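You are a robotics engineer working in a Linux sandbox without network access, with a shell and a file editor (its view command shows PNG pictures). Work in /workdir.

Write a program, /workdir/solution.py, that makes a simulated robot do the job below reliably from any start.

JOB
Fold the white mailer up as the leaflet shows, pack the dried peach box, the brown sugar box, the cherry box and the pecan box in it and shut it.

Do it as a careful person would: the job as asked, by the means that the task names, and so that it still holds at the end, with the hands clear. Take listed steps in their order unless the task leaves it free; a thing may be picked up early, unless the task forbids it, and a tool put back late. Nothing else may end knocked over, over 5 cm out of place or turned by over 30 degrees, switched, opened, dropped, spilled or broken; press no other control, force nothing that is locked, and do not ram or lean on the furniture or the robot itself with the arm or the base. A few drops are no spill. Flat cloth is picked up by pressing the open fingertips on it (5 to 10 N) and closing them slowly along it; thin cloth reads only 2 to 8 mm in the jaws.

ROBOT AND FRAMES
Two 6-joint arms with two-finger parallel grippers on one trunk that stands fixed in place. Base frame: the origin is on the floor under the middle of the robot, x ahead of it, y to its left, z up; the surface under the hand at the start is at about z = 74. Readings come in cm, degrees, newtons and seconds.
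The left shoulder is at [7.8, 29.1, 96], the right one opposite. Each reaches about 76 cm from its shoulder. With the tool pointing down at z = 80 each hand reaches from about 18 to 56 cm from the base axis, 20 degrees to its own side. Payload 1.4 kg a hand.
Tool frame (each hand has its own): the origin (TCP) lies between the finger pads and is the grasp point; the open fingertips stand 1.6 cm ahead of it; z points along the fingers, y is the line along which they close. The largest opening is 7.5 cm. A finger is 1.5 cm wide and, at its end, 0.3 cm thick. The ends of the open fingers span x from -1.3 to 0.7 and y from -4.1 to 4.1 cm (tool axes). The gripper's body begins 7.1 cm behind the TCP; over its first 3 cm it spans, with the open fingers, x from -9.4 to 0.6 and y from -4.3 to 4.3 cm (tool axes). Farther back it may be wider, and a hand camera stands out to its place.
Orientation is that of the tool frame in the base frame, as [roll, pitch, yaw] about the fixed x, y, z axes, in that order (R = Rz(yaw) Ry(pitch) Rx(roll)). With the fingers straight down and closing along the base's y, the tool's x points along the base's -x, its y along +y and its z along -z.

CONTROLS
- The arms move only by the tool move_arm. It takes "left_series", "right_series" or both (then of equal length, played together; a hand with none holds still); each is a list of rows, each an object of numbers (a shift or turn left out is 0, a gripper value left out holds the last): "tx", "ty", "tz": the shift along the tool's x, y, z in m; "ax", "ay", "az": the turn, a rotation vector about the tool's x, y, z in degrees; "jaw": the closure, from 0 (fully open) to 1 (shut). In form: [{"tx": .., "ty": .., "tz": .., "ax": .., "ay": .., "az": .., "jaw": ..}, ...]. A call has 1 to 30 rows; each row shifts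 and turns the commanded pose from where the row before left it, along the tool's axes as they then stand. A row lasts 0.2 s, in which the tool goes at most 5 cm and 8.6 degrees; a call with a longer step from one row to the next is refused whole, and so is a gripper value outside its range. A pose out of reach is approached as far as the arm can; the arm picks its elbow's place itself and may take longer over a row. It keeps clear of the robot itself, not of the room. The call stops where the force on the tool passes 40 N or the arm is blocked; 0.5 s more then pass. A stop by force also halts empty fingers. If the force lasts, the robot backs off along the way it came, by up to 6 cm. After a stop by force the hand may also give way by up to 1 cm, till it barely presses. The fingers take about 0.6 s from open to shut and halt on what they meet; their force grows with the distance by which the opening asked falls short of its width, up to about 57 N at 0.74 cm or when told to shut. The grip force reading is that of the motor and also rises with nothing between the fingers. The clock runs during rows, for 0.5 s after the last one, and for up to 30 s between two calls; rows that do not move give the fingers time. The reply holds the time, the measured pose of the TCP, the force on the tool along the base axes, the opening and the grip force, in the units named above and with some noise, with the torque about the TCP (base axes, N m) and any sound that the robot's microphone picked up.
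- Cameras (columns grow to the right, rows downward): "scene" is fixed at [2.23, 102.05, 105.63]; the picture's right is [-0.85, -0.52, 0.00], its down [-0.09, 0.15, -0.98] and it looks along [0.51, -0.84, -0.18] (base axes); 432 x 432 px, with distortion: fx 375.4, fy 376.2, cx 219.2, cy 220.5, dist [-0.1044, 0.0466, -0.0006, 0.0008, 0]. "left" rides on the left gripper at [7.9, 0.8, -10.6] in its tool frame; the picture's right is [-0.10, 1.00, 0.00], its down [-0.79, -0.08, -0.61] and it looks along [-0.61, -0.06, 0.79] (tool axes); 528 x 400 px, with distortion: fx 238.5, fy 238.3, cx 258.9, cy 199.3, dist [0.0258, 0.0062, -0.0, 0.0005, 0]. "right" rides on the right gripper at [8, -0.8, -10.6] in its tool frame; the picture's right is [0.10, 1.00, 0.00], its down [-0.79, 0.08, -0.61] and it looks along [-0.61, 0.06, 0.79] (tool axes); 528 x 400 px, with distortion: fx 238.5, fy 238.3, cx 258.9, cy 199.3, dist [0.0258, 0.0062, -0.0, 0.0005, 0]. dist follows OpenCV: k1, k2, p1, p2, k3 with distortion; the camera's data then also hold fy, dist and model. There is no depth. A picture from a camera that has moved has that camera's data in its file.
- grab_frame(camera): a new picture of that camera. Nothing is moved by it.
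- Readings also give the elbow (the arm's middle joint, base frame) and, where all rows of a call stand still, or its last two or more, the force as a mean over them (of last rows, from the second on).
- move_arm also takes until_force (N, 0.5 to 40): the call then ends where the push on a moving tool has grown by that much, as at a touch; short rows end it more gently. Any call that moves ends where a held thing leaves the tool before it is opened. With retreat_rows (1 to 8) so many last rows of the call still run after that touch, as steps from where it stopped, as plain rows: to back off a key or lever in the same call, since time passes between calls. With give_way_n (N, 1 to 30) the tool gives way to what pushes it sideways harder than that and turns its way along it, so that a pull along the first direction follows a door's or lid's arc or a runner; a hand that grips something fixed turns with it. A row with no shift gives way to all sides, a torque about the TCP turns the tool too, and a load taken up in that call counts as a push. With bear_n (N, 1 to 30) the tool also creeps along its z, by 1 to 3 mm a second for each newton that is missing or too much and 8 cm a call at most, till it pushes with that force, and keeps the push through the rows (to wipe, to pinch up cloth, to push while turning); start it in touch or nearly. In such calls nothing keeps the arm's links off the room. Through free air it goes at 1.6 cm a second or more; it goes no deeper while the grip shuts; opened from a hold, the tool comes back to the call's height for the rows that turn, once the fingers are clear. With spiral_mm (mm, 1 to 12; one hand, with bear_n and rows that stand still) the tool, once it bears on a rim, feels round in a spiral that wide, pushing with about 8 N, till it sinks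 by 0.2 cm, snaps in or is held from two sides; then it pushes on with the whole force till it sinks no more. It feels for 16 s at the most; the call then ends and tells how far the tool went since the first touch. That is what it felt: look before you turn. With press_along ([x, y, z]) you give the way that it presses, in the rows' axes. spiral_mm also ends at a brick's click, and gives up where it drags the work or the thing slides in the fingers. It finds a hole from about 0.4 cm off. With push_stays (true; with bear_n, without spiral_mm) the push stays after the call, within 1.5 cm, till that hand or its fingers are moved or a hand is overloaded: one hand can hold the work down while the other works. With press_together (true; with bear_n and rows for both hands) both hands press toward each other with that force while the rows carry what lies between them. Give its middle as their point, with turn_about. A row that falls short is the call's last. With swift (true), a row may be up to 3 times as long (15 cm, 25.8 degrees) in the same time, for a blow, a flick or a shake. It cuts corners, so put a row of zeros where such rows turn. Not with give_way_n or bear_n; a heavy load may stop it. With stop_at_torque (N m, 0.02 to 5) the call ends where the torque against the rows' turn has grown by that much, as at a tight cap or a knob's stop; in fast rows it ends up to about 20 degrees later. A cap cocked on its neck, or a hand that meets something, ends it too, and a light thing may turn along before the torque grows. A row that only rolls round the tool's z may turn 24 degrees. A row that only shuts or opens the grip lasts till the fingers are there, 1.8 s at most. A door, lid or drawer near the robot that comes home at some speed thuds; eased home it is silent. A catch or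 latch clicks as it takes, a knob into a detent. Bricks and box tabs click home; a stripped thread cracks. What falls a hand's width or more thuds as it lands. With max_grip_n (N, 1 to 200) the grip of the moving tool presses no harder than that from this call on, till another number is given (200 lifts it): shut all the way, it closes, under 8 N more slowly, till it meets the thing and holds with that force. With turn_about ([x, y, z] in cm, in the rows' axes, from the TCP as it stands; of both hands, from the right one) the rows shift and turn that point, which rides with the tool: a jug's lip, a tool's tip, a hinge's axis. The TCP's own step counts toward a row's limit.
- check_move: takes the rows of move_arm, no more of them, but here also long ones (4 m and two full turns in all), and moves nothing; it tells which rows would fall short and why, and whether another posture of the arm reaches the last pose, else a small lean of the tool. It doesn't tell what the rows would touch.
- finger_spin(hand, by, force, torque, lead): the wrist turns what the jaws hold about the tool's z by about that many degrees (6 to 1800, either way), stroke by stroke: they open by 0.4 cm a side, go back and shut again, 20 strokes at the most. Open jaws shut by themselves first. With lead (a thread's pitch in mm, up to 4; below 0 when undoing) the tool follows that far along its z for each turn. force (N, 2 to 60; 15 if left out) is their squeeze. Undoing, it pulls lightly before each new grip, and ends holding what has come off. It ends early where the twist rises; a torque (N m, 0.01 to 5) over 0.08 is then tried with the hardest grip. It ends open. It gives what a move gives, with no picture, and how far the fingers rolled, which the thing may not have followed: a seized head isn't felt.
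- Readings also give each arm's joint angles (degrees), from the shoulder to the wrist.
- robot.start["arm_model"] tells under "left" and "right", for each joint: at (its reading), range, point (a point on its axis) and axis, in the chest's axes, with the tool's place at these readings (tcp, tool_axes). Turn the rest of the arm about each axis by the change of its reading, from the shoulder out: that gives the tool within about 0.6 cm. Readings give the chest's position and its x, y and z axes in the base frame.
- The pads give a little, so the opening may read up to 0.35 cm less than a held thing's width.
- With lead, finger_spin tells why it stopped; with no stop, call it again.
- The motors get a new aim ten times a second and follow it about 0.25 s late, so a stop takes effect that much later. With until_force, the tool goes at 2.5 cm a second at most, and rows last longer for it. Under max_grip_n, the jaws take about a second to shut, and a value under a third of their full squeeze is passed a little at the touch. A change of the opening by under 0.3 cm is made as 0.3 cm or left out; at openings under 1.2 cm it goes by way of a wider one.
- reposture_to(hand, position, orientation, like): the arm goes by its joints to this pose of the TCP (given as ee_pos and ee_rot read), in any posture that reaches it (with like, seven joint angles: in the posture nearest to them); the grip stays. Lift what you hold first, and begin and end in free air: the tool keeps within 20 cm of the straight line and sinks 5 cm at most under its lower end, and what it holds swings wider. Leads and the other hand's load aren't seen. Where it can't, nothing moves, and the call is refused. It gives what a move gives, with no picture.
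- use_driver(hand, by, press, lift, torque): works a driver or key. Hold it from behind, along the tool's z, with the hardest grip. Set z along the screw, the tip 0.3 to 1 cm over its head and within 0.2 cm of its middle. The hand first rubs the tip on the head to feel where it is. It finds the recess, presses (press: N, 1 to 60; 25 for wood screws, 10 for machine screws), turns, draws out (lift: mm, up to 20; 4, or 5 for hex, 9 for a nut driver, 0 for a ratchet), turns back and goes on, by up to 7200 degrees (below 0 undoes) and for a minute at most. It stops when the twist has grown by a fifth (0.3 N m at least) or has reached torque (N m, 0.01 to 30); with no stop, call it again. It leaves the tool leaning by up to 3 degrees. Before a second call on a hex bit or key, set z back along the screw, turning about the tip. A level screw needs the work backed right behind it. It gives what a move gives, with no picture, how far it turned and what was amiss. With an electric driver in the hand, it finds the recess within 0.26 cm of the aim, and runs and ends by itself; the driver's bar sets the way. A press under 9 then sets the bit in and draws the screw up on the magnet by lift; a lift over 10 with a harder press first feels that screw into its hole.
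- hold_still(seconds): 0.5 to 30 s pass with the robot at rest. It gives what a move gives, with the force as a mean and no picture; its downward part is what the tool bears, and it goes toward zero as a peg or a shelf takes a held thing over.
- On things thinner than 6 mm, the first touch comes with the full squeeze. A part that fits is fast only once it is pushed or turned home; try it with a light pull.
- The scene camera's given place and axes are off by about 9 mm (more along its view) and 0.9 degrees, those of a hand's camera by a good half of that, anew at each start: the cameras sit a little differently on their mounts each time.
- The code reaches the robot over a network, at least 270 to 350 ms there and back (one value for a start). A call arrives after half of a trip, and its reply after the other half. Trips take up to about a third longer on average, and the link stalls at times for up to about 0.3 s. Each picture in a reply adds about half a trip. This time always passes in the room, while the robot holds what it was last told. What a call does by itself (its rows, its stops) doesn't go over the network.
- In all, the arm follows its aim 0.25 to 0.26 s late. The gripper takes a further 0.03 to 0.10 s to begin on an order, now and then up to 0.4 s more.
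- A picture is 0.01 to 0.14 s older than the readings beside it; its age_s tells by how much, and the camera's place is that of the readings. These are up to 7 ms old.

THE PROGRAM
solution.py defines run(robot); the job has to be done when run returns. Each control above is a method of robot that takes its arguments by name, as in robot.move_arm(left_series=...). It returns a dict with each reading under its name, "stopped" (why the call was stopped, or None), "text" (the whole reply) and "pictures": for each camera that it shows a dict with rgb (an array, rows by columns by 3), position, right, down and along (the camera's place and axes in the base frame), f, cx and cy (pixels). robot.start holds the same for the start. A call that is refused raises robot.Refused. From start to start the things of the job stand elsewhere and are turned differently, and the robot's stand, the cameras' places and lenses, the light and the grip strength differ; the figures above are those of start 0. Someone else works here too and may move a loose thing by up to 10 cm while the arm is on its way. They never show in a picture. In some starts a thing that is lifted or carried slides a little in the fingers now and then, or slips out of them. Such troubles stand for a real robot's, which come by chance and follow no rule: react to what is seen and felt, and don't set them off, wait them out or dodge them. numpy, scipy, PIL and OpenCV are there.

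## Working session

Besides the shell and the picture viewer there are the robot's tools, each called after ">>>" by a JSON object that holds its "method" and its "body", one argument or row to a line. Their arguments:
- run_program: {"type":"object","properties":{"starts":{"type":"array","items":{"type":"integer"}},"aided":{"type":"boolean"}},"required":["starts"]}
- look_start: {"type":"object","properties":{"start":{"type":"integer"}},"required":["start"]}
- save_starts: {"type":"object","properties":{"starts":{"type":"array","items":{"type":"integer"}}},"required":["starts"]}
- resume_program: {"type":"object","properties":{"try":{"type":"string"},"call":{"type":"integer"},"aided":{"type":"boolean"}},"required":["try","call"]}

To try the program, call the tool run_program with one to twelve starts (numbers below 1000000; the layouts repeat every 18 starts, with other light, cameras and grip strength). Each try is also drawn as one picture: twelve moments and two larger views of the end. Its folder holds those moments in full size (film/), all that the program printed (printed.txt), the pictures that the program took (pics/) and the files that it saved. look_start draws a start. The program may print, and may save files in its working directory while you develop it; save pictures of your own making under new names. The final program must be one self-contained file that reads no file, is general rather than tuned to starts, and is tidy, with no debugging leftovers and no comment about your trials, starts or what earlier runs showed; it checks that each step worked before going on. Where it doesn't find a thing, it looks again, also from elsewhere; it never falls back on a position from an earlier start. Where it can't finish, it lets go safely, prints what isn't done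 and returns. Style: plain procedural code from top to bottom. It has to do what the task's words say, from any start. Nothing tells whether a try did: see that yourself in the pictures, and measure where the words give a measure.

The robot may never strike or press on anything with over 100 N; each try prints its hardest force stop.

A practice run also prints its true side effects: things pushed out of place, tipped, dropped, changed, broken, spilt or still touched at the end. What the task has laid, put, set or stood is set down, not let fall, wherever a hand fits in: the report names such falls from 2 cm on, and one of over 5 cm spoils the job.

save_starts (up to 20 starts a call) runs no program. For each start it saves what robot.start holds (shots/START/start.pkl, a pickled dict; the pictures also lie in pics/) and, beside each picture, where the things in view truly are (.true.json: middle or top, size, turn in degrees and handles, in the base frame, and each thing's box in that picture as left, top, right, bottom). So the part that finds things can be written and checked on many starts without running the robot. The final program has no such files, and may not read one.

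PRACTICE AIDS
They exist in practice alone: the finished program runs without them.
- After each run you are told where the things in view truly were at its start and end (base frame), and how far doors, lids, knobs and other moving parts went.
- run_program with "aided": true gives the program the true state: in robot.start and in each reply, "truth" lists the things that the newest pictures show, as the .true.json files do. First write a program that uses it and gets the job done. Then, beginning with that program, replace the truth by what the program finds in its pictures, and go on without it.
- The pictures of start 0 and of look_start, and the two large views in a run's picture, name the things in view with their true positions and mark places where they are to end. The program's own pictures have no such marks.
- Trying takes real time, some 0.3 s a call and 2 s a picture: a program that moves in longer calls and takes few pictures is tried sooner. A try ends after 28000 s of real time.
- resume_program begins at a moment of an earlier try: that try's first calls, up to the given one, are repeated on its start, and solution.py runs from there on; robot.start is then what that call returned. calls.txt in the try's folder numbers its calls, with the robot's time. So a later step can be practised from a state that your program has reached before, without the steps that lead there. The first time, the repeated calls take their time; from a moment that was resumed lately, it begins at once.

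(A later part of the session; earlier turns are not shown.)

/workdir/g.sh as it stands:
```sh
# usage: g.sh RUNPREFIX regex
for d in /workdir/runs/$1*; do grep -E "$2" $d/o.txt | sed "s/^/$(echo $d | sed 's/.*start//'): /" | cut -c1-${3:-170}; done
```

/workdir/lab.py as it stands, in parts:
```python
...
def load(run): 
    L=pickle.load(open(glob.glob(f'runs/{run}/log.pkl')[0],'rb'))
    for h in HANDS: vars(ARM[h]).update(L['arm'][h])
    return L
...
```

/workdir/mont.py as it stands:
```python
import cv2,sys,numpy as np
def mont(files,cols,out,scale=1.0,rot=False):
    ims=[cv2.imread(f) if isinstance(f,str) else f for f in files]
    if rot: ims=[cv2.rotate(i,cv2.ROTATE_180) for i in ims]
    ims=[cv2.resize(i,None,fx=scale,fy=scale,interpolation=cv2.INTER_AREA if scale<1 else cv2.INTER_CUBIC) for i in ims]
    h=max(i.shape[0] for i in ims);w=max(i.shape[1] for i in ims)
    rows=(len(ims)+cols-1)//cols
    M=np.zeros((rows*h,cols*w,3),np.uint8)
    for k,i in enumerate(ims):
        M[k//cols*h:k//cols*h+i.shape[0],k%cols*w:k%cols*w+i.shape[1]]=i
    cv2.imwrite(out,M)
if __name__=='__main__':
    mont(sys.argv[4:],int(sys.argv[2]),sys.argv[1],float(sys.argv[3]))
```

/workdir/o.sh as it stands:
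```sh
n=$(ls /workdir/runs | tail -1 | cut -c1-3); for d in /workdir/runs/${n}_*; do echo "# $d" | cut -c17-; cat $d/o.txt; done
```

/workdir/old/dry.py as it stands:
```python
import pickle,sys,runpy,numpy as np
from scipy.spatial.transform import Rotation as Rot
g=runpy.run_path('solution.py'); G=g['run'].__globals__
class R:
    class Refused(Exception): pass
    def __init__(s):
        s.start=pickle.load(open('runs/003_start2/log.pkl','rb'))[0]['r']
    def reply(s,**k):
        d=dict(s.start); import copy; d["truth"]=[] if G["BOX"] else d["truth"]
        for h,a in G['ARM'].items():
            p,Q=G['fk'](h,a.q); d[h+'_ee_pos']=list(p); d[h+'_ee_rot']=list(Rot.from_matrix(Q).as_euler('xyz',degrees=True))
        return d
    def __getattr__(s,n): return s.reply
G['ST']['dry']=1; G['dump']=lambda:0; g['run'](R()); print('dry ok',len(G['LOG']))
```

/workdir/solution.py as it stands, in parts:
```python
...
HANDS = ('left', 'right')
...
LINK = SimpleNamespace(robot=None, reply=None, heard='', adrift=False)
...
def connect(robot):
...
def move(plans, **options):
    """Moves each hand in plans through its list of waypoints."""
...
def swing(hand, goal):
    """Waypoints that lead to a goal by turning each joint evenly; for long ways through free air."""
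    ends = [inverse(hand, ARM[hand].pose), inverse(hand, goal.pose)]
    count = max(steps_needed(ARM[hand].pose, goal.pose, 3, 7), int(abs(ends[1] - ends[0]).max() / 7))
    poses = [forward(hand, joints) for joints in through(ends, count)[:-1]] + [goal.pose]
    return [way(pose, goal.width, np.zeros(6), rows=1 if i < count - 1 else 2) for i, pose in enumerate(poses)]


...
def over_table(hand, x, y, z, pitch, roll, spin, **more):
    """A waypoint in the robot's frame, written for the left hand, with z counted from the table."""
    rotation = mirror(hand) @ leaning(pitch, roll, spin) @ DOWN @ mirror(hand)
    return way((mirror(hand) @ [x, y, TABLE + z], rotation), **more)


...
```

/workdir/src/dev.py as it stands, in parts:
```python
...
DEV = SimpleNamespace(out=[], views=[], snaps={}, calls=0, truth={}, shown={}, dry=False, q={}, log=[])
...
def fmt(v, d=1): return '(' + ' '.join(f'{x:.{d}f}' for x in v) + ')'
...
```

```bash
cd /workdir; ls runs | tail -14; for s in 3 14 17; do echo "## $s"; cat runs/086_start$s/o.txt | cut -c1-220; done; ls runs/086_start3; cat dry.py
```

```text
085_start7
085_start8
086_start10
086_start11
086_start12
086_start13
086_start14
086_start16
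086_start17
086_start2
086_start3
086_start4
086_start6
086_start9
## 3
43 cal 59 0.5 tips 0.8 x 2.1 M(41.4 12.7 0.0 -3.4) 
71 STOP stopped in row 1 (left hand): the held thing left the tool; the commanded pose is now the measured one 
72 TROUBLE the cherry box is not in the hand park:926>carry:893>require:796 
95 see cherry None 
97 see cherry 0.4115658402442932 
99 see cherry None 
99 TROUBLE the cherry box is not where it was park:930>look_at_box:848 
113 STOP stopped in row 1 (right hand): the held thing left the tool; the commanded pose is now the measured one 
114 TROUBLE the brown sugar box is not in the hand park:926>carry:893>require:796 
137 == parked 
140 STOP stopped in row 19 (right hand): the arm was blocked (hand on something outside); the commanded pose is now the measured one M(35.0 -1.6 0.1 26.8) 
140 TROUBLE stopped in row 19 (right hand): the arm was blocked (hand on s drag_blank:1157>move:326>play:310 
144 STOP right hand out of reach, approached as far as the arm can: row 1 (row 1: joint 3, 4 at its end (1 is at the shoulder); short by 4.2 cm and 3.0 degrees) 
144 TROUBLE right hand out of reach, approached as far as the arm can: row raise_back_wall:1258>achieve:1647>free_hands:1632 
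148 STOP right hand out of reach, approached as far as the arm can: row 1 (row 1: joint 3, 4 at its end (1 is at the shoulder); short by 4.0 cm and 3.0 degrees) 
148 UNFINISHED right hand out of reach, approached as far as the arm can: row 1 (row 1: joint 3, 4 at its end (1 is at the shoulder); short by 4.0 cm and 3.0 degrees) 
152 STOP right hand out of reach, approached as far as the arm can: row 1 (row 1: joint 3, 4 at its end (1 is at the shoulder); short by 4.1 cm and 3.0 degrees) 
END real 295 cpu 20
## 14
43 cal 47 2.0 tips 0.6 x 4.5 M(26.9 5.1 0.0 -4.0) 
62 == parked 
73 == drag_blank [look F+31] M(25.9 -0.3 0.1 0.6) 
78 load (20.0 15.7 0.2) 
79 pried (20.2 13.5 5.0)(0.4 -5.2 -3.4) lW=47 
81 grip lW=41 l(20.3 11.5 2.5) e(-0.1 0.4 0.3) F(0 -1 -0) w0.2 
92 floor F=30 B=42 L=8 lW=35 M(39.4 -0.8 0.0 0.0) l(13.7 11.6 12.0) e(-0.2 0.2 -0.2) F(1 -1 0) w0.2 r(-2.9 -0.2 0.6) e(0.1 -0.2 0.3) F(3 0 -19) 
93 break B=133 L=-79 lW=21 l(3.6 11.8 11.8) e(-2.1 0.1 -1.7) F(-8 2 -1) w0.22 
94 over B=162 L=-90 lbe=-78 lW=18 rbe=-78 l(-1.4 11.3 9.6) e(-1.4 -0.3 0.6) F(2 -3 -20) w0.22 
107 == raise_back_wall B=89 L=-46 lbe=-45 lW=21 rbe=-45 
110 135 F=135 l(-2.8 4.8 4.6) e(-0.1 0.0 0.2) F(3 -1 -3) r(1.7 4.4 0.7) e(-0.5 -0.1 0.4) F(-2 -0 -19) 
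111 over F=160 lfe=-73 rfe=-73 l(-1.9 4.4 2.6) e(-0.7 -0.3 0.8) F(6 -2 -18) 
121 == raise_front_wall F=91 lfe=-41 rfe=-40 
124 brace F=85 B=87 r(-0.2 4.0 0.6) e(-0.2 -0.0 0.1) F(-0 -1 -14) w7.44 
127 pinch B=85 L=-59 lbe=164 lW=34 l(5.8 6.1 2.7) e(0.1 0.8 -0.3) F(1 -3 -1) w1.46 
132 brace B=86 lbe=95 lW=21 r(-0.2 4.1 0.6) e(-0.1 0.2 0.1) F(-0 -2 -17) w7.46 
135 pinch F=82 lfe=163 M(39.8 -1.1 0.0 -2.9) l(-5.4 5.7 3.1) e(0.3 0.2 0.2) F(-0 -1 0) w1.64 
144 == fold_ears F=85 L=-54 lfe=86 
148 load (-0.7 25.4 0.0) 
149 pried (-0.4 21.6 6.6)(0.6 -4.0 -2.8) lt=23 lI=38 
151 under lt=6 lI=14 l(0.4 23.7 0.7) e(-0.1 0.6 0.3) F(1 -2 -1) 
156 up lfe=94 lO=91 lt=56 lI=38 l(-0.8 8.3 5.5) e(-0.5 0.1 -0.2) F(1 -1 -2) w7.48 
160 STOP stopped in row 6 (left hand): the held thing left the tool; the commanded pose is now the measured one lt=95 lI=51 
163 STOP stopped in row 6 (left hand): the held thing left the tool; the commanded pose is now the measured one lt=84 lI=82 
164 roll163 l(-0.7 9.5 2.9) e(-0.3 0.2 -0.4) F(0 -3 0) w3.66 
166 STOP stopped in row 3 (left hand): the held thing left the tool; the commanded pose is now the measured one lfe=91 lbe=91 lt=69 lI=109 
167 STOP stopped in row 3 (left hand): the held thing left the tool; the commanded pose is now the measured one lt=79 lI=101 
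168 STOP stopped in row 4 (left hand): the held thing left the tool; the commanded pose is now the measured one M(40.0 -1.2 0.4 -4.0) 
169 roll180 l(-0.4 9.8 3.9) e(-0.1 -0.2 0.8) F(0 -1 -0) w1.96 
171 click M(40.0 -1.2 0.0 -4.0) l(-0.5 9.9 2.8) e(-0.1 0.1 -0.2) F(-0 -1 -1) w1.56 heard: click, click
180 == roll_side_wall F=88 
182 clamp B=88 l(-1.4 9.2 4.1) e(-0.3 -0.2 -0.2) F(1 1 -12) w0.86 
185 pinch B=90 rbe=151 M(40.4 -1.1 0.3 -2.3) r(5.8 6.3 2.3) e(0.0 0.9 -0.7) F(0 -3 -1) w2.12 
192 pinch F=90 B=91 rfe=166 rbe=88 M(40.3 -0.8 0.0 -2.9) r(-5.5 5.7 2.8) e(0.2 0.2 -0.1) F(-1 -0 1) w1.86 
202 == fold_ears L=-46 rfe=87 
204 clamp l(-1.4 9.3 4.1) e(-0.3 -0.1 -0.2) F(1 1 -12) w0.86 
206 load (-0.5 25.2 -0.1) 
207 pried (-0.0 21.3 6.2)(-0.4 2.8 0.7) rO=7 rI=19 
209 under rO=-0 rI=5 r(0.2 23.8 0.1) e(-0.2 0.7 -0.2) F(1 -3 -2) 
214 up rfe=90 rO=90 rI=17 r(-0.9 8.3 5.1) e(-0.5 0.1 -0.6) F(-0 -0 -1) w7.5 
218 STOP stopped in row 6 (right hand): the held thing left the tool; the commanded pose is now the measured one rI=82 M(40.6 -0.4 0.1 -2.3) 
219 roll163 r(-0.6 8.8 2.5) e(-0.3 -0.5 -0.8) F(0 -2 0) w3.84 
220 STOP stopped in row 6 (right hand): the held thing left the tool; the commanded pose is now the measured one rI=100 
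222 STOP stopped in row 3 (right hand): the held thing left the tool; the commanded pose is now the measured one heard: click, click
223 STOP stopped in row 5 (right hand): the held thing left the tool; the commanded pose is now the measured one lt=82 
224 roll180 r(-0.3 9.3 3.3) e(-0.0 -0.7 0.1) F(-0 -1 2) w1.78 
226 click r(-0.3 9.2 2.7) e(-0.0 -0.6 -0.3) F(-0 0 -2) w1.48 
236 == roll_side_wall lI=98 rt=81 
250 put (0.1 3.3)(40.9 2.9 75.5 178.0 0.0) 
257 == pack 
271 put (0.5 -3.3)(41.1 -3.7 75.5 178.0 0.0) 
278 == pack 
292 put (0.1 3.2)(40.8 2.9 77.7 -3.0 0.0) 
299 == pack 
313 put (0.3 -3.1)(41.0 -3.5 77.7 177.0 0.0) 
320 == pack 
322 walls l(-1.4 9.6 5.0) e(-0.4 0.1 -0.5) F(0 0 3) w0.92 r(-1.1 9.5 5.2) e(-0.1 0.0 -0.3) F(-0 -0 1) w0.92 
332 == shift_mailer M(31.0 -0.3 0.0 -0.6) 
334 grip L=-52 lW=39 rW=40 M(31.0 0.2 0.2 0.0) l(9.7 12.2 14.0) e(0.3 0.3 0.0) F(-2 -2 -6) w0.22 r(9.6 12.2 14.5) e(0.2 0.3 0.5) F(-2 -2 -6) w0.22 
335 STOP left hand out of reach, approached as far as the arm can: row 10 (row 10: the arm would meet the other arm; short by 0.6 cm and 2.0 degrees) L=-35 lW=85 rW=93 M(33.0 -0.5 0.4 2.3) 
335 TROUBLE left hand out of reach, approached as far as the arm can: row  fold_wings:1533>move:326>play:310 
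339 STOP right hand out of reach, approached as far as the arm can: row 1 (row 1: the arm would meet the other arm; short by 0.9 cm and 1.0 degrees) L=-46 lW=42 rW=50 M(33.5 -0.6 0.0 0.6) 
339 UNFINISHED right hand out of reach, approached as far as the arm can: row 1 (row 1: the arm would meet the other arm; short by 0.9 cm and 1.0 degrees) 
343 STOP right hand out of reach, approached as far as the arm can: row 2 (row 2: the arm would meet the other arm; short by 0.5 cm and 0.0 degrees) 
END real 1025 cpu 47
## 17
43 cal 90 0.5 tips 1.1 x 3.4 M(33.7 5.8 0.0 0.0) 
72 == parked 
83 == drag_blank [look F+36] M(25.7 0.2 0.1 -0.6) 
88 load (20.2 15.1 0.2) 
89 pried (20.2 13.2 4.8)(0.0 -4.4 -2.3) lW=46 
91 grip lW=40 l(20.5 11.8 2.7) e(0.0 0.7 0.5) F(0 -3 -1) w0.22 
102 floor F=28 B=41 L=10 lW=35 M(39.0 -0.8 0.0 0.0) l(13.7 11.6 11.9) e(-0.2 0.3 -0.3) F(0 -1 0) w0.22 r(-2.5 -0.2 0.8) e(0.5 -0.2 0.5) F(3 -0 -20) 
103 break B=135 L=-81 lW=21 l(3.5 11.8 11.9) e(-2.2 0.2 -1.6) F(-8 1 -2) w0.22 
104 over B=162 L=-90 lbe=-79 lW=18 rbe=-79 l(-0.9 11.7 9.3) e(-1.0 0.1 0.4) F(2 -5 -20) w0.22 
117 == raise_back_wall B=89 L=-45 lbe=-45 rbe=-45 
120 STOP left hand out of reach, approached as far as the arm can: row 6 (row 6: the arm would meet the robot's body; short by 0.5 cm and 1.0 degrees) 
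120 TROUBLE left hand out of reach, approached as far as the arm can: row  raise_front_wall:1300>go:330>move:326 
134 == achieve B=84 L=-48 M(36.9 -3.2 0.1 -1.7) 
137 STOP left hand out of reach, approached as far as the arm can: row 5 (row 5: the arm would meet the robot's body; short by 0.7 cm and 1.0 degrees) 
137 TROUBLE left hand out of reach, approached as far as the arm can: row  raise_front_wall:1300>go:330>move:326 
151 == achieve B=83 L=-49 M(34.6 -5.5 0.1 -4.0) 
154 STOP left hand out of reach, approached as far as the arm can: row 4 (row 4: the arm would meet the robot's body; short by 1.6 cm and 3.0 degrees) 
154 TROUBLE left hand out of reach, approached as far as the arm can: row  raise_front_wall:1300>go:330>move:326 
168 == achieve L=-50 M(32.0 -8.1 0.1 -5.8) 
168 UNFINISHED failed to raise the front wall 
END real 463 cpu 24
calls.pkl
calls.txt
film
film.png
log.pkl
o.txt
pics
printed.txt
solution.py
import pickle,sys,runpy,numpy as np
from types import SimpleNamespace as NS
from scipy.spatial.transform import Rotation as Rot
from scipy.spatial.distance import cdist
G=runpy.run_path('solution.py')['run'].__globals__; S=NS(**G); DEV=S.DEV
def hull(w):
    P=np.array([[x,s*y,z] for s in (1,-1) for x,y,z in ((.6,w/2+.3,1.6),(-.5,w/2+.3,1.6),(-9,w/2+2.4,-5.3),(.6,w/2+2.4,-5.3),(-9.4,4.3,-6.3),(.6,4.3,-6.3),(-9.4,4.3,-8.5),(.6,4.3,-8.5),(-7.2,2.8,-20),(-1.6,2.8,-20))])
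    return np.r_[np.unique(((P[:,None]+P)/2).reshape(-1,3),axis=0),[[x,y,z] for x in (4,7,10.6) for y in (-2.2,2.2) for z in (-10,-13)]]
def balls(h,P,w):
    _,_,pts,ax=S.skeleton(h,S.inverse(h,P)); t=np.linspace(0,1,9)[:,None]; X=hull(w)@P[1].T+P[0]
    Y=np.r_[pts[2]+t*(pts[3]-pts[2]),pts[3]+t[::4]*(pts[4]-pts[3]),pts[4]+S.SIDE[h]*ax[4]*7*t[::4]]
    return np.r_[X,Y],np.r_[np.zeros(len(X)),np.full(len(Y),3.3)]
seen={}
def say(kind,val,txt=''):
    import traceback
    k=kind+' '+'>'.join(f'{x.name}:{x.lineno}' for x in traceback.extract_stack() if 'solution' in x.filename and x.name not in ('run','main','move','go','command_for','dev_joints','dev_tracks','attempt','<lambda>'))
    if k not in seen or val<seen[k][0]: seen[k]=(round(val,1),txt)
class R:
    class Refused(Exception): pass
    def __init__(s): s.start=pickle.load(open('shots/2/start.pkl','rb'))
    def joints(s,h,q,P):
        m=S.margin(h,S.forward(h,q)) if S.margin(h,P)>0 else S.margin(h,P)
        if m<3: say('REACH',m,f'{h} {q.round()}')
        X=hull(S.ARM[h].width)@P[1].T+P[0]; low=X[X[:,2]<77.2]
        if len(low) and abs(low[:,1]).max()>30 and 'low' in sys.argv: say('LOW',-abs(low[:,1]).max(),low[abs(low[:,1]).argmax()])
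        if X[:,0].max()>57: say('FAR',-X[:,0].max(),X[X[:,0].argmax()])
    def tracks(s,T):
        for i in range(max(map(len,T.values()))):
            P={h:T[h][min(i,len(T[h])-1)] if h in T else (S.ARM[h].command,S.ARM[h].width) for h in S.HANDS}; B={h:balls(h,*P[h]) for h in P}; a,b=B.values()
            d=(cdist(a[0],b[0])-a[1][:,None]-b[1]).min()
            if d<1.6: say('ARMS',d,i)
            for h in T:
                X=B[h][0]; d=(np.hypot(np.maximum(X[:,0]-15,0),np.maximum(abs(X[:,2]-84.5)-3,0)))[B[h][1]==0].min()
                if d<1.8: say('SLAB',d,f'{h} {i}')
    def reply(s,**k):
        d=dict(s.start,stopped=None,text='heard: click')
        for h,q in DEV.q.items():
            p,Q=S.forward(h,q); d[h+'_ee_pos']=list(p); d[h+'_ee_rot']=list(Rot.from_matrix(Q).as_euler('xyz',degrees=True))
        return d
    def __getattr__(s,n): return s.reply
DEV.dry=R(); G['solve_calibration']=lambda v:1; G['photograph']=lambda h:NS(readings={h:[DEV.q[h]]}); G['require']=lambda *a:0
FAKE={'dried peach box':(56,38,74),'cherry box':(35,34,117),'brown sugar box':(49,-24,74),'pecan box':(69,-11,154)}
G['spot_boxes']=lambda *a:[]; G['match_boxes']=lambda s,names:{n:NS(score=1,place=np.array(G['PLACES'].get(n,FAKE[n]),float)) for n in names}
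S.MAILER.update(x=35,y=3,yaw=10)
G['achieve']=lambda g,d,s,*a,**k:s(*a); G['fit_mailer']=lambda v,e:e
S.run(DEV.dry)
for k,v in seen.items(): print(k,*v)
print('\n'.join(l for l in DEV.out if 'EXC' in l or 'END' in l),DEV.calls)
```

View /workdir/runs/086_start3/film.png

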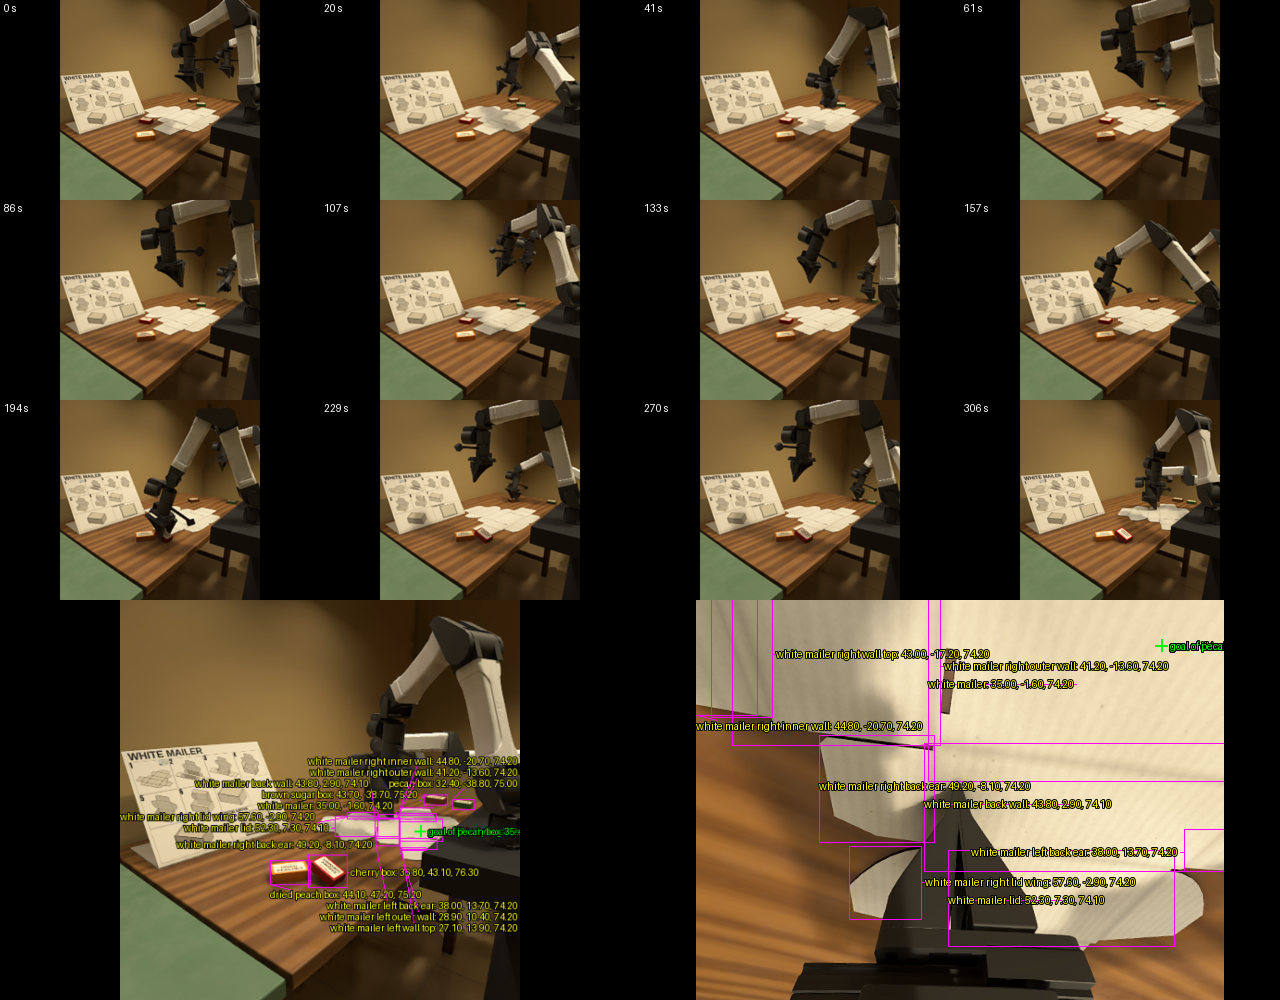

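```bash
cd /workdir; export OMP_NUM_THREADS=1; cat > t9.py <<'E'
from lab import *
import sys
L=load(sys.argv[1]); a,b=map(int,sys.argv[2:4])
for e in L['log']:
    if a<=e[0]<=b:
        r=e[2]
        print(e[0],e[1],r.get('t'),[ (r.get(h+'_ee_pos'),r.get(h+'_joint angles'),r.get(h+'_width')) for h in sys.argv[4:]], {k[:6]:fmt(v) for k,v in e[3].items() if k.endswith('box')})
        t=[l for l in r.get('text','').splitlines() if 'reach' in l or 'stopped' in l or 'heard' in l]
        if t: print('   ',t)
E
python3 t9.py 086_start3 138 148 right; python3 t9.py 086_start14 335 336 left; python3 t9.py 086_start17 120 126 left right
```

```text
138 move_arm 280.2 [([45.73, -9.73, 75.53], [29.4, 87.3, 0.0, 14.5, 89.6, 95.9, -2.2], 0.0)] {'dried ': '(44.1 47.2 75.2 -126.0 0.0)', 'brown ': '(43.7 -38.7 75.2 -179.0 0.0)', 'cherry': '(36.8 43.1 76.3 0.0 22.0)', 'pecan ': '(32.4 -38.8 75.0 -180.0 0.0)'}
139 move_arm 284.5 [([44.98, -6.17, 75.97], [32.0, 86.5, 0.0, 13.9, 88.0, 91.7, 0.2], 0.0)] {'dried ': '(44.1 47.2 75.2 -126.0 0.0)', 'brown ': '(43.7 -38.7 75.2 -179.0 0.0)', 'cherry': '(36.8 43.1 76.3 0.0 22.0)', 'pecan ': '(32.4 -38.8 75.0 -180.0 0.0)'}
140 move_arm 289.7 [([46.43, -4.75, 76.01], [31.4, 91.7, 0.0, 1.6, 89.4, 88.4, -0.2], 0.0)] {'dried ': '(44.1 47.2 75.2 -126.0 0.0)', 'brown ': '(43.7 -38.7 75.2 -179.0 0.0)', 'cherry': '(36.8 43.1 76.3 0.0 22.0)', 'pecan ': '(32.4 -38.8 75.0 -180.0 0.0)'}
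    ['stopped in row 19 (right hand): the arm was blocked (hand on something outside); the commanded pose is now the measured one']
141 move_arm 291.3 [([46.43, -4.74, 76.04], [31.4, 91.6, 0.0, 1.7, 89.4, 88.4, -0.2], 0.0)] {'dried ': '(44.1 47.2 75.2 -126.0 0.0)', 'brown ': '(43.7 -38.7 75.2 -179.0 0.0)', 'cherry': '(36.8 43.1 76.3 0.0 22.0)', 'pecan ': '(32.4 -38.8 75.0 -180.0 0.0)'}
142 move_arm 292.9 [([46.43, -4.74, 76.04], [31.4, 91.6, 0.0, 1.7, 89.4, 88.4, -0.2], 0.0)] {'dried ': '(44.1 47.2 75.2 -126.0 0.0)', 'brown ': '(43.7 -38.7 75.2 -179.0 0.0)', 'cherry': '(36.8 43.1 76.3 0.0 22.0)', 'pecan ': '(32.4 -38.8 75.0 -180.0 0.0)'}
143 move_arm 294.4 [([46.43, -4.74, 76.04], [31.4, 91.6, 0.0, 1.7, 89.4, 88.4, -0.2], 0.0)] {'dried ': '(44.1 47.2 75.2 -126.0 0.0)', 'brown ': '(43.7 -38.7 75.2 -179.0 0.0)', 'cherry': '(36.8 43.1 76.3 0.0 22.0)', 'pecan ': '(32.4 -38.8 75.0 -180.0 0.0)'}
144 move_arm 295.4 [([46.42, -4.74, 76.04], [31.4, 91.6, 0.0, 1.8, 89.4, 88.4, -0.2], 0.0)] {'dried ': '(44.1 47.2 75.2 -126.0 0.0)', 'brown ': '(43.7 -38.7 75.2 -179.0 0.0)', 'cherry': '(36.8 43.1 76.3 0.0 22.0)', 'pecan ': '(32.4 -38.8 75.0 -180.0 0.0)'}
    ['right hand out of reach, approached as far as the arm can: row 1 (row 1: joint 3, 4 at its end (1 is at the shoulder); short by 4.2 cm and 3.0 degrees)']
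145 move_arm 296.9 [([46.42, -4.74, 76.04], [31.4, 91.6, 0.0, 1.8, 89.4, 88.4, -0.2], 0.0)] {'dried ': '(44.1 47.2 75.2 -126.0 0.0)', 'brown ': '(43.7 -38.7 75.2 -179.0 0.0)', 'cherry': '(36.8 43.1 76.3 0.0 22.0)', 'pecan ': '(32.4 -38.8 75.0 -180.0 0.0)'}
146 move_arm 298.2 [([46.42, -4.74, 76.04], [31.4, 91.6, 0.0, 1.8, 89.3, 88.4, -0.2], 0.0)] {'dried ': '(44.1 47.2 75.2 -126.0 0.0)', 'brown ': '(43.7 -38.7 75.2 -179.0 0.0)', 'cherry': '(36.8 43.1 76.3 0.0 22.0)', 'pecan ': '(32.4 -38.8 75.0 -180.0 0.0)'}
147 move_arm 299.7 [([46.42, -4.74, 76.04], [31.4, 91.5, 0.0, 1.8, 89.3, 88.4, -0.2], 0.0)] {'dried ': '(44.1 47.2 75.2 -126.0 0.0)', 'brown ': '(43.7 -38.7 75.2 -179.0 0.0)', 'cherry': '(36.8 43.1 76.3 0.0 22.0)', 'pecan ': '(32.4 -38.8 75.0 -180.0 0.0)'}
148 move_arm 300.8 [([46.42, -4.74, 76.04], [31.4, 91.5, 0.0, 1.8, 89.3, 88.4, -0.2], 0.0)] {'dried ': '(44.1 47.2 75.2 -126.0 0.0)', 'brown ': '(43.7 -38.7 75.2 -179.0 0.0)', 'cherry': '(36.8 43.1 76.3 0.0 22.0)', 'pecan ': '(32.4 -38.8 75.0 -180.0 0.0)'}
    ['right hand out of reach, approached as far as the arm can: row 1 (row 1: joint 3, 4 at its end (1 is at the shoulder); short by 4.0 cm and 3.0 degrees)']
335 move_arm 834.1 [([39.14, 8.11, 91.55], [32.8, 26.9, 0.0, 85.0, 57.2, 95.6, 28.3], 0.22)] {'dried ': '(32.9 2.8 75.9 -178.0 2.0)', 'brown ': '(33.6 -3.9 75.8 -178.0 2.0)', 'cherry': '(32.8 2.6 78.2 1.0 2.0)', 'pecan ': '(33.4 -3.8 78.0 -179.0 2.0)'}
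    ['left hand out of reach, approached as far as the arm can: row 10 (row 10: the arm would meet the other arm; short by 0.6 cm and 2.0 degrees)']
336 move_arm 835.8 [([39.4, 8.24, 91.75], [33.1, 26.9, 0.0, 84.5, 57.4, 97.3, 28.9], 2.72)] {'dried ': '(33.4 2.6 75.6 -179.0 1.0)', 'brown ': '(33.9 -4.1 75.6 -180.0 1.0)', 'cherry': '(33.2 2.5 77.8 -1.0 1.0)', 'pecan ': '(33.7 -3.9 77.8 179.0 1.0)'}
120 move_arm 312.4 [([23.16, 5.54, 76.95], [54.7, 14.4, 0.0, 159.7, -33.8, 80.3, -38.4], 0.0), ([40.57, -6.81, 74.82], [24.4, 41.4, 0.0, 108.7, 14.3, 53.3, -61.4], 0.0)] {'dried ': '(43.2 41.7 75.2 36.0 0.0)', 'brown ': '(45.3 -39.0 75.2 104.0 0.0)', 'cherry': '(31.5 38.9 75.0 180.0 0.0)', 'pecan ': '(35.0 -43.9 75.0 -1.0 0.0)'}
    ["left hand out of reach, approached as far as the arm can: row 6 (row 6: the arm would meet the robot's body; short by 0.5 cm and 1.0 degrees)"]
121 move_arm 313.8 [([23.93, 4.72, 77.65], [54.8, 14.5, 0.0, 159.8, -37.3, 81.0, -38.0], 0.0), ([40.57, -6.81, 74.82], [24.4, 41.4, 0.0, 108.7, 14.3, 53.3, -61.4], 0.0)] {'dried ': '(43.2 41.7 75.2 36.0 0.0)', 'brown ': '(45.3 -39.0 75.2 104.0 0.0)', 'cherry': '(31.5 38.9 75.0 180.0 0.0)', 'pecan ': '(35.0 -43.9 75.0 -1.0 0.0)'}
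122 move_arm 315.1 [([23.98, 5.88, 80.48], [53.6, 4.0, 0.0, 164.1, -35.0, 81.1, -38.6], 0.0), ([40.58, -6.81, 74.83], [24.4, 41.4, 0.0, 108.7, 14.3, 53.3, -61.4], 0.0)] {'dried ': '(43.2 41.7 75.2 36.0 0.0)', 'brown ': '(45.3 -39.0 75.2 104.0 0.0)', 'cherry': '(31.5 38.9 75.0 180.0 0.0)', 'pecan ': '(35.0 -43.9 75.0 -1.0 0.0)'}
123 move_arm 316.6 [([23.67, 6.3, 80.12], [53.6, 3.9, 0.0, 164.3, -33.7, 81.1, -38.7], 0.0), ([40.58, -6.81, 74.83], [24.4, 41.4, 0.0, 108.7, 14.3, 53.2, -61.4], 0.0)] {'dried ': '(43.2 41.7 75.2 36.0 0.0)', 'brown ': '(45.3 -39.0 75.2 104.0 0.0)', 'cherry': '(31.5 38.9 75.0 180.0 0.0)', 'pecan ': '(35.0 -43.9 75.0 -1.0 0.0)'}
124 move_arm 317.9 [([23.66, 6.32, 80.11], [53.5, 3.9, 0.0, 164.4, -33.7, 81.1, -38.7], 0.0), ([39.78, -8.41, 75.26], [23.1, 39.7, 0.0, 109.6, 18.5, 53.9, -63.9], 0.0)] {'dried ': '(43.2 41.7 75.2 36.0 0.0)', 'brown ': '(45.3 -39.0 75.2 104.0 0.0)', 'cherry': '(31.5 38.9 75.0 180.0 0.0)', 'pecan ': '(35.0 -43.9 75.0 -1.0 0.0)'}
125 move_arm 321.0 [([23.55, 13.63, 91.63], [37.3, -40.4, 0.0, 154.9, 23.3, 70.3, -51.0], 0.0), ([36.79, -16.43, 86.02], [15.5, 29.7, 0.0, 96.4, 62.7, 59.7, -70.2], 0.0)] {'dried ': '(43.2 41.7 75.2 36.0 0.0)', 'brown ': '(45.3 -39.0 75.2 104.0 0.0)', 'cherry': '(31.5 38.9 75.0 180.0 0.0)', 'pecan ': '(35.0 -43.9 75.0 -1.0 0.0)'}
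126 reposture_to 322.1 [([22.96, 14.15, 90.51], [37.1, -37.8, 0.0, 154.2, 26.0, 70.0, -52.3], 0.0), ([36.71, -16.49, 86.03], [15.5, 29.7, 0.0, 96.4, 63.0, 59.7, -70.7], 0.0)] {'dried ': '(43.2 41.7 75.2 36.0 0.0)', 'brown ': '(45.3 -39.0 75.2 104.0 0.0)', 'cherry': '(31.5 38.9 75.0 180.0 0.0)', 'pecan ': '(35.0 -43.9 75.0 -1.0 0.0)'}
```

```bash
cd /workdir; export OMP_NUM_THREADS=1; cat > x1.py <<'E'
def main(robot):
    connect(robot)
    def show(r): DEV.out.append(str({k: v for k, v in r.items() if k not in ('pictures', 'truth', 'text') and ('pos' in k or k in ('t', 'stopped') or not k.startswith(('left', 'right', 'chest')))}) + ' TEXT ' + ' | '.join(l for l in r['text'].splitlines() if not l.startswith(('left_', 'right_', 'chest', 't:')))[:900])
    move({h: swing(h, over_table(h, 36, 16, 20, 0, 0, 0, width=0)) for h in HANDS})
    show(LINK.reply)
    rows = dict(left_series=[dict(ty=-.02)] * 8 + [dict(ty=.02)] * 8, right_series=[dict(ty=.02)] * 8 + [dict(ty=-.02)] * 8)
    t = time.time(); show(robot.check_move(**{k: v[:2] for k, v in rows.items()})); DEV.out.append(str(time.time() - t))
    t = time.time(); show(robot.check_move(**rows)); DEV.out.append(str(time.time() - t))
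    show(robot.move_arm(**rows))
    show(robot.move_arm(left_series=[dict(ty=.02)] * 5, right_series=[dict(ty=-.02)] * 5))
    t = time.time(); show(robot.check_move(left_series=[dict(ty=.003, jaw=.5)] * 30, right_series=[dict(ty=-.003)] * 30)); DEV.out.append(str(time.time() - t))
    t = time.time(); show(robot.check_move(left_series=[dict(tx=-.04)] * 8 + [dict(tx=.04)] * 8)); DEV.out.append(str(time.time() - t))
    show(robot.hold_still(seconds=.5))
E
cat src/[a-z]_*.py src/dev.py x1.py > solution.py
sh g.sh 08[56] 'moved|not in the hand|see '
cat > t10.py <<'E'
import json,glob
for s in range(18):
    T={}
    for f in glob.glob(f'shots/{s}/**/*.true.json',recursive=True):
        t=json.load(open(f)); t=t if isinstance(t,list) else t['things']
        for x in t:
            if x['name'].endswith(' box') or x['name']=='white mailer' or 'mailer' not in x['name']: T[x['name']]=x
    print(s,' '.join(f"{n[:6]}({x.get('centre',x.get('top',[0,0]))[0]:.0f},{x.get('centre',x.get('top',[0,0]))[1]:.0f},{x.get('yaw',0):.0f})" for n,x in sorted(T.items())))
E
python3 t10.py
```

```text
15: 291 TROUBLE the brown sugar box is not in the hand pack:1445>carry:876>require:781 
15: 311 see brown  0.00 
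15: 313 see brown  0.00 
15: 315 see brown  0.00 
5: 81 see dried  0.00 
7: 81 see pecan  0.71(0.5 -0.3 0.0) 
7: 94 see cherry 0.00 
7: 267 see dried  0.00 
7: 269 see dried  0.00 
7: 334 see pecan  0.78(0.7 -0.1 2.0) 
8: 97 TROUBLE the brown sugar box is not in the hand park:910>carry:876>require:781 
8: 110 see brown  0.00 
12: 102 TROUBLE the brown sugar box is not in the hand park:927>carry:893>require:796 
13: 272 TROUBLE the dried peach box is not in the hand pack:1459>pick_up:887>carry:893 
16: 70 TROUBLE the cherry box is not in the hand park:927>carry:893>require:796 
3: 72 TROUBLE the cherry box is not in the hand park:926>carry:893>require:796 
3: 95 see cherry None 
3: 97 see cherry 0.4115658402442932 
3: 99 see cherry None 
3: 114 TROUBLE the brown sugar box is not in the hand park:926>carry:893>require:796 
4: 96 see pecan  None 
4: 98 see pecan  None 
4: 100 see pecan  None 
6: 96 see pecan  None 
6: 98 see pecan  None 
6: 100 see pecan  None 
0 brown (65,-26,140) cherry(58,18,167) dried (42,36,7) pecan (49,-33,155) white (33,4,-121)
1 brown (29,-30,107) cherry(32,33,-136) dried (51,33,-70) pecan (47,-31,48) white (33,-0,-111)
2 brown (49,-33,78) cherry(35,34,117) dried (56,38,-106) pecan (29,-28,1) white (39,2,-98)
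3 brown (59,-25,-115) cherry(57,33,15) dried (44,47,-127) pecan (49,-17,-150) white (41,13,-93)
4 brown (48,-18,-8) cherry(51,42,81) dried (53,29,97) pecan (64,-21,120) white (35,5,-104)
5 brown (52,-27,175) cherry(51,24,6) dried (57,34,83) pecan (34,-37,-101) white (40,-5,-103)
6 brown (49,-24,-106) cherry(35,35,-123) dried (46,46,73) pecan (69,-11,-26) white (35,3,-72)
7 brown (39,-36,67) cherry(56,20,-116) dried (38,26,-87) pecan (53,-33,111) white (29,-5,-77)
8 brown (66,-23,-114) cherry(50,32,45) dried (43,42,-15) pecan (54,-26,8) white (33,4,-80)
9 brown (58,-31,-18) cherry(38,25,136) dried (50,16,-158) pecan (54,-42,-35) white (33,-9,-96)
10 brown (41,-27,154) cherry(52,31,131) dried (43,42,-77) pecan (45,-18,-161) white (32,10,-90)
11 brown (53,-37,-61) cherry(50,30,-112) dried (36,31,167) pecan (53,-28,-7) white (38,-6,-96)
12 brown (58,-30,121) cherry(49,24,-95) dried (41,26,-95) jam ja(45,78,-95) pecan (48,-20,106) screw (36,78,-90) white (28,-0,-83)
13 brown (47,-27,78) cherry(55,30,-29) dried (46,41,174) pecan (69,-14,10) white (36,10,-94)
14 brown (49,-43,169) cherry(48,40,4) dried (37,40,111) pecan (48,-21,-94) white (27,5,-94)
15 brown (64,-14,101) cherry(54,28,144) dried (43,36,34) pecan (46,-24,-177) white (27,4,-75)
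16 brown (56,-20,166) cherry(54,35,-99) dried (44,45,-49) pecan (44,-20,-107) white (36,12,-88)
17 brown (45,-39,104) cherry(51,28,-132) dried (43,42,36) pecan (61,-20,58) white (34,6,-90)
```

>>> {"method": "run_program", "body": {
  "starts": [0],
  "aided": true
}}

```text
start 0: the program ran to its end; ended at 8 s after 8 calls; force stops 0; side effects: none; picture: runs/087_start0/film.png
truly, at the start (base frame, cm): white mailer middle [32.7, 3.9, 74.1], turned -121.0 degrees; dried peach box middle [41.7, 36.2, 75.2], turned 7.0 degrees; white mailer inside top [33.0, 3.7, 74.3], turned -121.0 degrees; brown sugar box middle [65.2, -26.3, 75.2], turned 140.0 degrees; cherry box middle [58.5, 17.9, 75.0], turned 167.0 degrees; pecan box middle [48.6, -32.9, 75.0], turned 155.0 degrees; white mailer right back ear middle [34.7, -11.6, 74.1], turned to 0.0 degrees (shut 90.0, open 0.0); white mailer right outer wall middle [25.7, -7.7, 74.1], turned to -0.0 degrees (shut 90.0, open 0.0); white mailer right wall top middle [23.7, -11.1, 74.1], turned to 0.0 degrees (shut 90.0, open 0.0); white mailer right inner wall middle [21.7, -14.5, 74.1], turned to 0.0 degrees (shut 90.0, open 0.0); white mailer right lid wing middle [43.5, -15.9, 74.1], turned to 0.0 degrees (shut 90.0, open 0.0); white mailer left front ear middle [30.7, 19.4, 74.1], turned to -0.0 degrees (shut 90.0, open 0.0); white mailer back wall middle [41.1, -1.2, 74.1], turned to -0.0 degrees (shut 90.0, open 0.0); white mailer front wall middle [24.3, 8.9, 74.1], turned to 0.0 degrees (shut 90.0, open 0.0); white mailer right front ear middle [18.1, -1.7, 74.1], turned to -0.0 degrees (shut 90.0, open 0.0); white mailer left outer wall middle [39.6, 15.4, 74.1], turned to 0.0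 degrees (shut 90.0, open 0.0)
truly, at the end (base frame, cm): white mailer middle [32.7, 3.9, 74.1], turned -121.0 degrees; dried peach box middle [41.7, 36.2, 75.2], turned 7.0 degrees; white mailer inside top [33.0, 3.7, 74.3], turned -121.0 degrees; brown sugar box middle [65.2, -26.3, 75.2], turned 140.0 degrees; cherry box middle [58.5, 17.9, 75.0], turned 167.0 degrees; pecan box middle [48.6, -32.9, 75.0], turned 155.0 degrees; white mailer left outer wall middle [39.6, 15.4, 74.1], turned to 0.0 degrees (shut 90.0, open 0.0); white mailer left wall top middle [41.6, 18.9, 74.1], turned to 0.0 degrees (shut 90.0, open 0.0); white mailer right back ear middle [34.7, -11.6, 74.1], turned to 0.0 degrees (shut 90.0, open 0.0); white mailer right lid wing middle [43.5, -15.9, 74.1], turned to 0.0 degrees (shut 90.0, open 0.0); white mailer left front ear middle [30.7, 19.4, 74.1], turned to -0.0 degrees (shut 90.0, open 0.0); white mailer left inner wall middle [43.7, 22.2, 74.1], turned to 0.0 degrees (shut 90.0, open 0.0); white mailer left back ear middle [47.3, 9.4, 74.1], turned to 0.0 degrees (shut 90.0, open 0.0); white mailer right outer wall middle [25.7, -7.7, 74.1], turned to -0.0 degrees (shut 90.0, open 0.0); white mailer right wall top middle [23.7, -11.1, 74.1], turned to 0.0 degrees (shut 90.0, open 0.0); white mailer front wall middle [24.3, 8.9, 74.1], turned to 0.0 degrees (shut 90.0, open 0.0)
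truly, parts that move: white mailer right back ear turns from 90 (shut) to 0 (open) degrees: 0 at the start, 0 to 0 on the way, 0 at the end; white mailer right outer wall turns from 90 (shut) to 0 (open) degrees: -0 at the start, -0 to -0 on the way, -0 at the end; white mailer right wall top turns from 90 (shut) to 0 (open) degrees: 0 at the start, 0 to 0 on the way, 0 at the end; white mailer right inner wall turns from 90 (shut) to 0 (open) degrees: 0 at the start, 0 to 0 on the way, 0 at the end; white mailer right lid wing turns from 90 (shut) to 0 (open) degrees: 0 at the start, 0 to 0 on the way, 0 at the end; white mailer left front ear turns from 90 (shut) to 0 (open) degrees: -0 at the start, -0 to -0 on the way, -0 at the end; white mailer back wall turns from 90 (shut) to 0 (open) degrees: -0 at the start, -0 to -0 on the way, -0 at the end; white mailer front wall turns from 90 (shut) to 0 (open) degrees: 0 at the start, 0 to 0 on the way, 0 at the end
```

```bash
cd /workdir; sh o.sh
```

```text
087_start0
{'stopped': None, 't': 1.5, 'left_ee_pos': [36.55, 15.88, 94.17], 'right_ee_pos': [36.66, -15.94, 94.02], 'chest position': [-0.01, -0.0, 95.99]} TEXT left joints allow a turn about the tool's z of: [140.0, -100.0] | right joints allow a turn about the tool's z of: [100.0, -140.0]
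{'stopped': None, 'every row is in reach': ''} TEXT every row is in reach
0.20934557914733887
{'stopped': None} TEXT left hand would fall short: row 5, 6 (row 5: the arm would meet the other arm; short by 2.1 cm and 0.0 degrees; another posture of the arm reaches the last pose) | right hand would fall short: row 5, 6 (row 5: the arm would meet the other arm; short by 0.9 cm and 0.0 degrees; another posture of the arm reaches the last pose)
0.2775309085845947
{'stopped': None, 't': 4.0, 'left_ee_pos': [37.31, 8.22, 94.12], 'right_ee_pos': [37.21, -7.08, 94.17], 'chest position': [-0.01, -0.0, 95.99]} TEXT left hand out of reach, approached as far as the arm can: row 5 (row 5: the arm would meet the other arm; short by 2.1 cm and 0.0 degrees) | right hand out of reach, approached as far as the arm can: row 5 (row 5: the arm would meet the other arm; short by 1.0 cm and 0.0 degrees) | left joints allow a turn about the tool's z of: [0.0, -80.0] | right joints allow a turn about the tool's z of: [80.0, 0.0]
{'stopped': None, 't': 5.9, 'left_ee_pos': [37.27, 17.75, 93.39], 'right_ee_pos': [37.44, -16.64, 93.54], 'chest position': [-0.01, -0.0, 95.99]} TEXT left joints allow a turn about the tool's z of: [140.0, -100.0] | right joints allow a turn about the tool's z of: [100.0, -140.0]
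{'stopped': None, 'every row is in reach': ''} TEXT every row is in reach
0.4327425956726074
{'stopped': None} TEXT left hand would fall short: row 3, 4, 5, 6, 7, 8 (row 3: joint 4 at its end (1 is at the shoulder); short by 0.9 cm and 0.0 degrees; another posture of the arm reaches the last pose)
0.2397143840789795
{'stopped': None, 't': 8.1, 'left_ee_pos': [37.38, 17.85, 93.37], 'right_ee_pos': [37.55, -16.72, 93.56], 'chest position': [-0.01, -0.0, 95.99]} TEXT 
END real 5 cpu 0
```

```bash
cd /workdir; export OMP_NUM_THREADS=1; sh g.sh 086 'TROUBLE.*where'; cat > t10.py <<'E'
from lab import *
ims=[]
for run in ('086_start4','086_start6'):
    L=load(run)
    for v in L['views']:
        if 80<=v['call']<=100 and v['hand']=='right':
            e=[e for e in L['log'] if e[0]==v['call']][0]
            print(run,v['call'],fmt(e[5]['PLACES']['pecan box']),fmt(v['truth']['pecan box'])); ims.append(v['picture']['rgb'])
import inspect; print(inspect.signature(mont)); print(len(ims))
E
python3 t10.py; cat mont.py
```

```text
3: 99 TROUBLE the cherry box is not where it was park:930>look_at_box:848 
4: 100 TROUBLE the pecan box is not where it was park:930>look_at_box:848 
6: 100 TROUBLE the pecan box is not where it was park:930>look_at_box:848 
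086_start4 83 (48.2 -23.5 120.0) (49.7 -23.1 75.0 119.0 0.0)
086_start4 86 (49.2 -23.4 118.0) (49.7 -23.1 75.0 119.0 0.0)
086_start4 96 (36.0 -44.0 0.0) (36.6 -43.8 76.2 -180.0 21.0)
086_start4 98 (36.0 -44.0 0.0) (36.6 -43.8 76.2 -180.0 21.0)
086_start4 100 (36.0 -44.0 0.0) (36.6 -43.8 76.2 -180.0 21.0)
086_start6 83 (54.6 -15.3 154.0) (55.8 -15.2 75.0 -27.0 0.0)
086_start6 86 (56.2 -15.0 154.0) (55.8 -15.2 75.0 -27.0 0.0)
086_start6 96 (36.0 -44.0 0.0) (35.6 -43.9 76.2 0.0 21.0)
086_start6 98 (36.0 -44.0 0.0) (35.6 -43.9 76.2 0.0 21.0)
086_start6 100 (36.0 -44.0 0.0) (35.6 -43.9 76.2 0.0 21.0)
(files, cols, out, scale=1.0, rot=False)
10
import cv2,sys,numpy as np
def mont(files,cols,out,scale=1.0,rot=False):
    ims=[cv2.imread(f) if isinstance(f,str) else f for f in files]
    if rot: ims=[cv2.rotate(i,cv2.ROTATE_180) for i in ims]
    ims=[cv2.resize(i,None,fx=scale,fy=scale,interpolation=cv2.INTER_AREA if scale<1 else cv2.INTER_CUBIC) for i in ims]
    h=max(i.shape[0] for i in ims);w=max(i.shape[1] for i in ims)
    rows=(len(ims)+cols-1)//cols
    M=np.zeros((rows*h,cols*w,3),np.uint8)
    for k,i in enumerate(ims):
        M[k//cols*h:k//cols*h+i.shape[0],k%cols*w:k%cols*w+i.shape[1]]=i
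    cv2.imwrite(out,M)
if __name__=='__main__':
    mont(sys.argv[4:],int(sys.argv[2]),sys.argv[1],float(sys.argv[3]))
```

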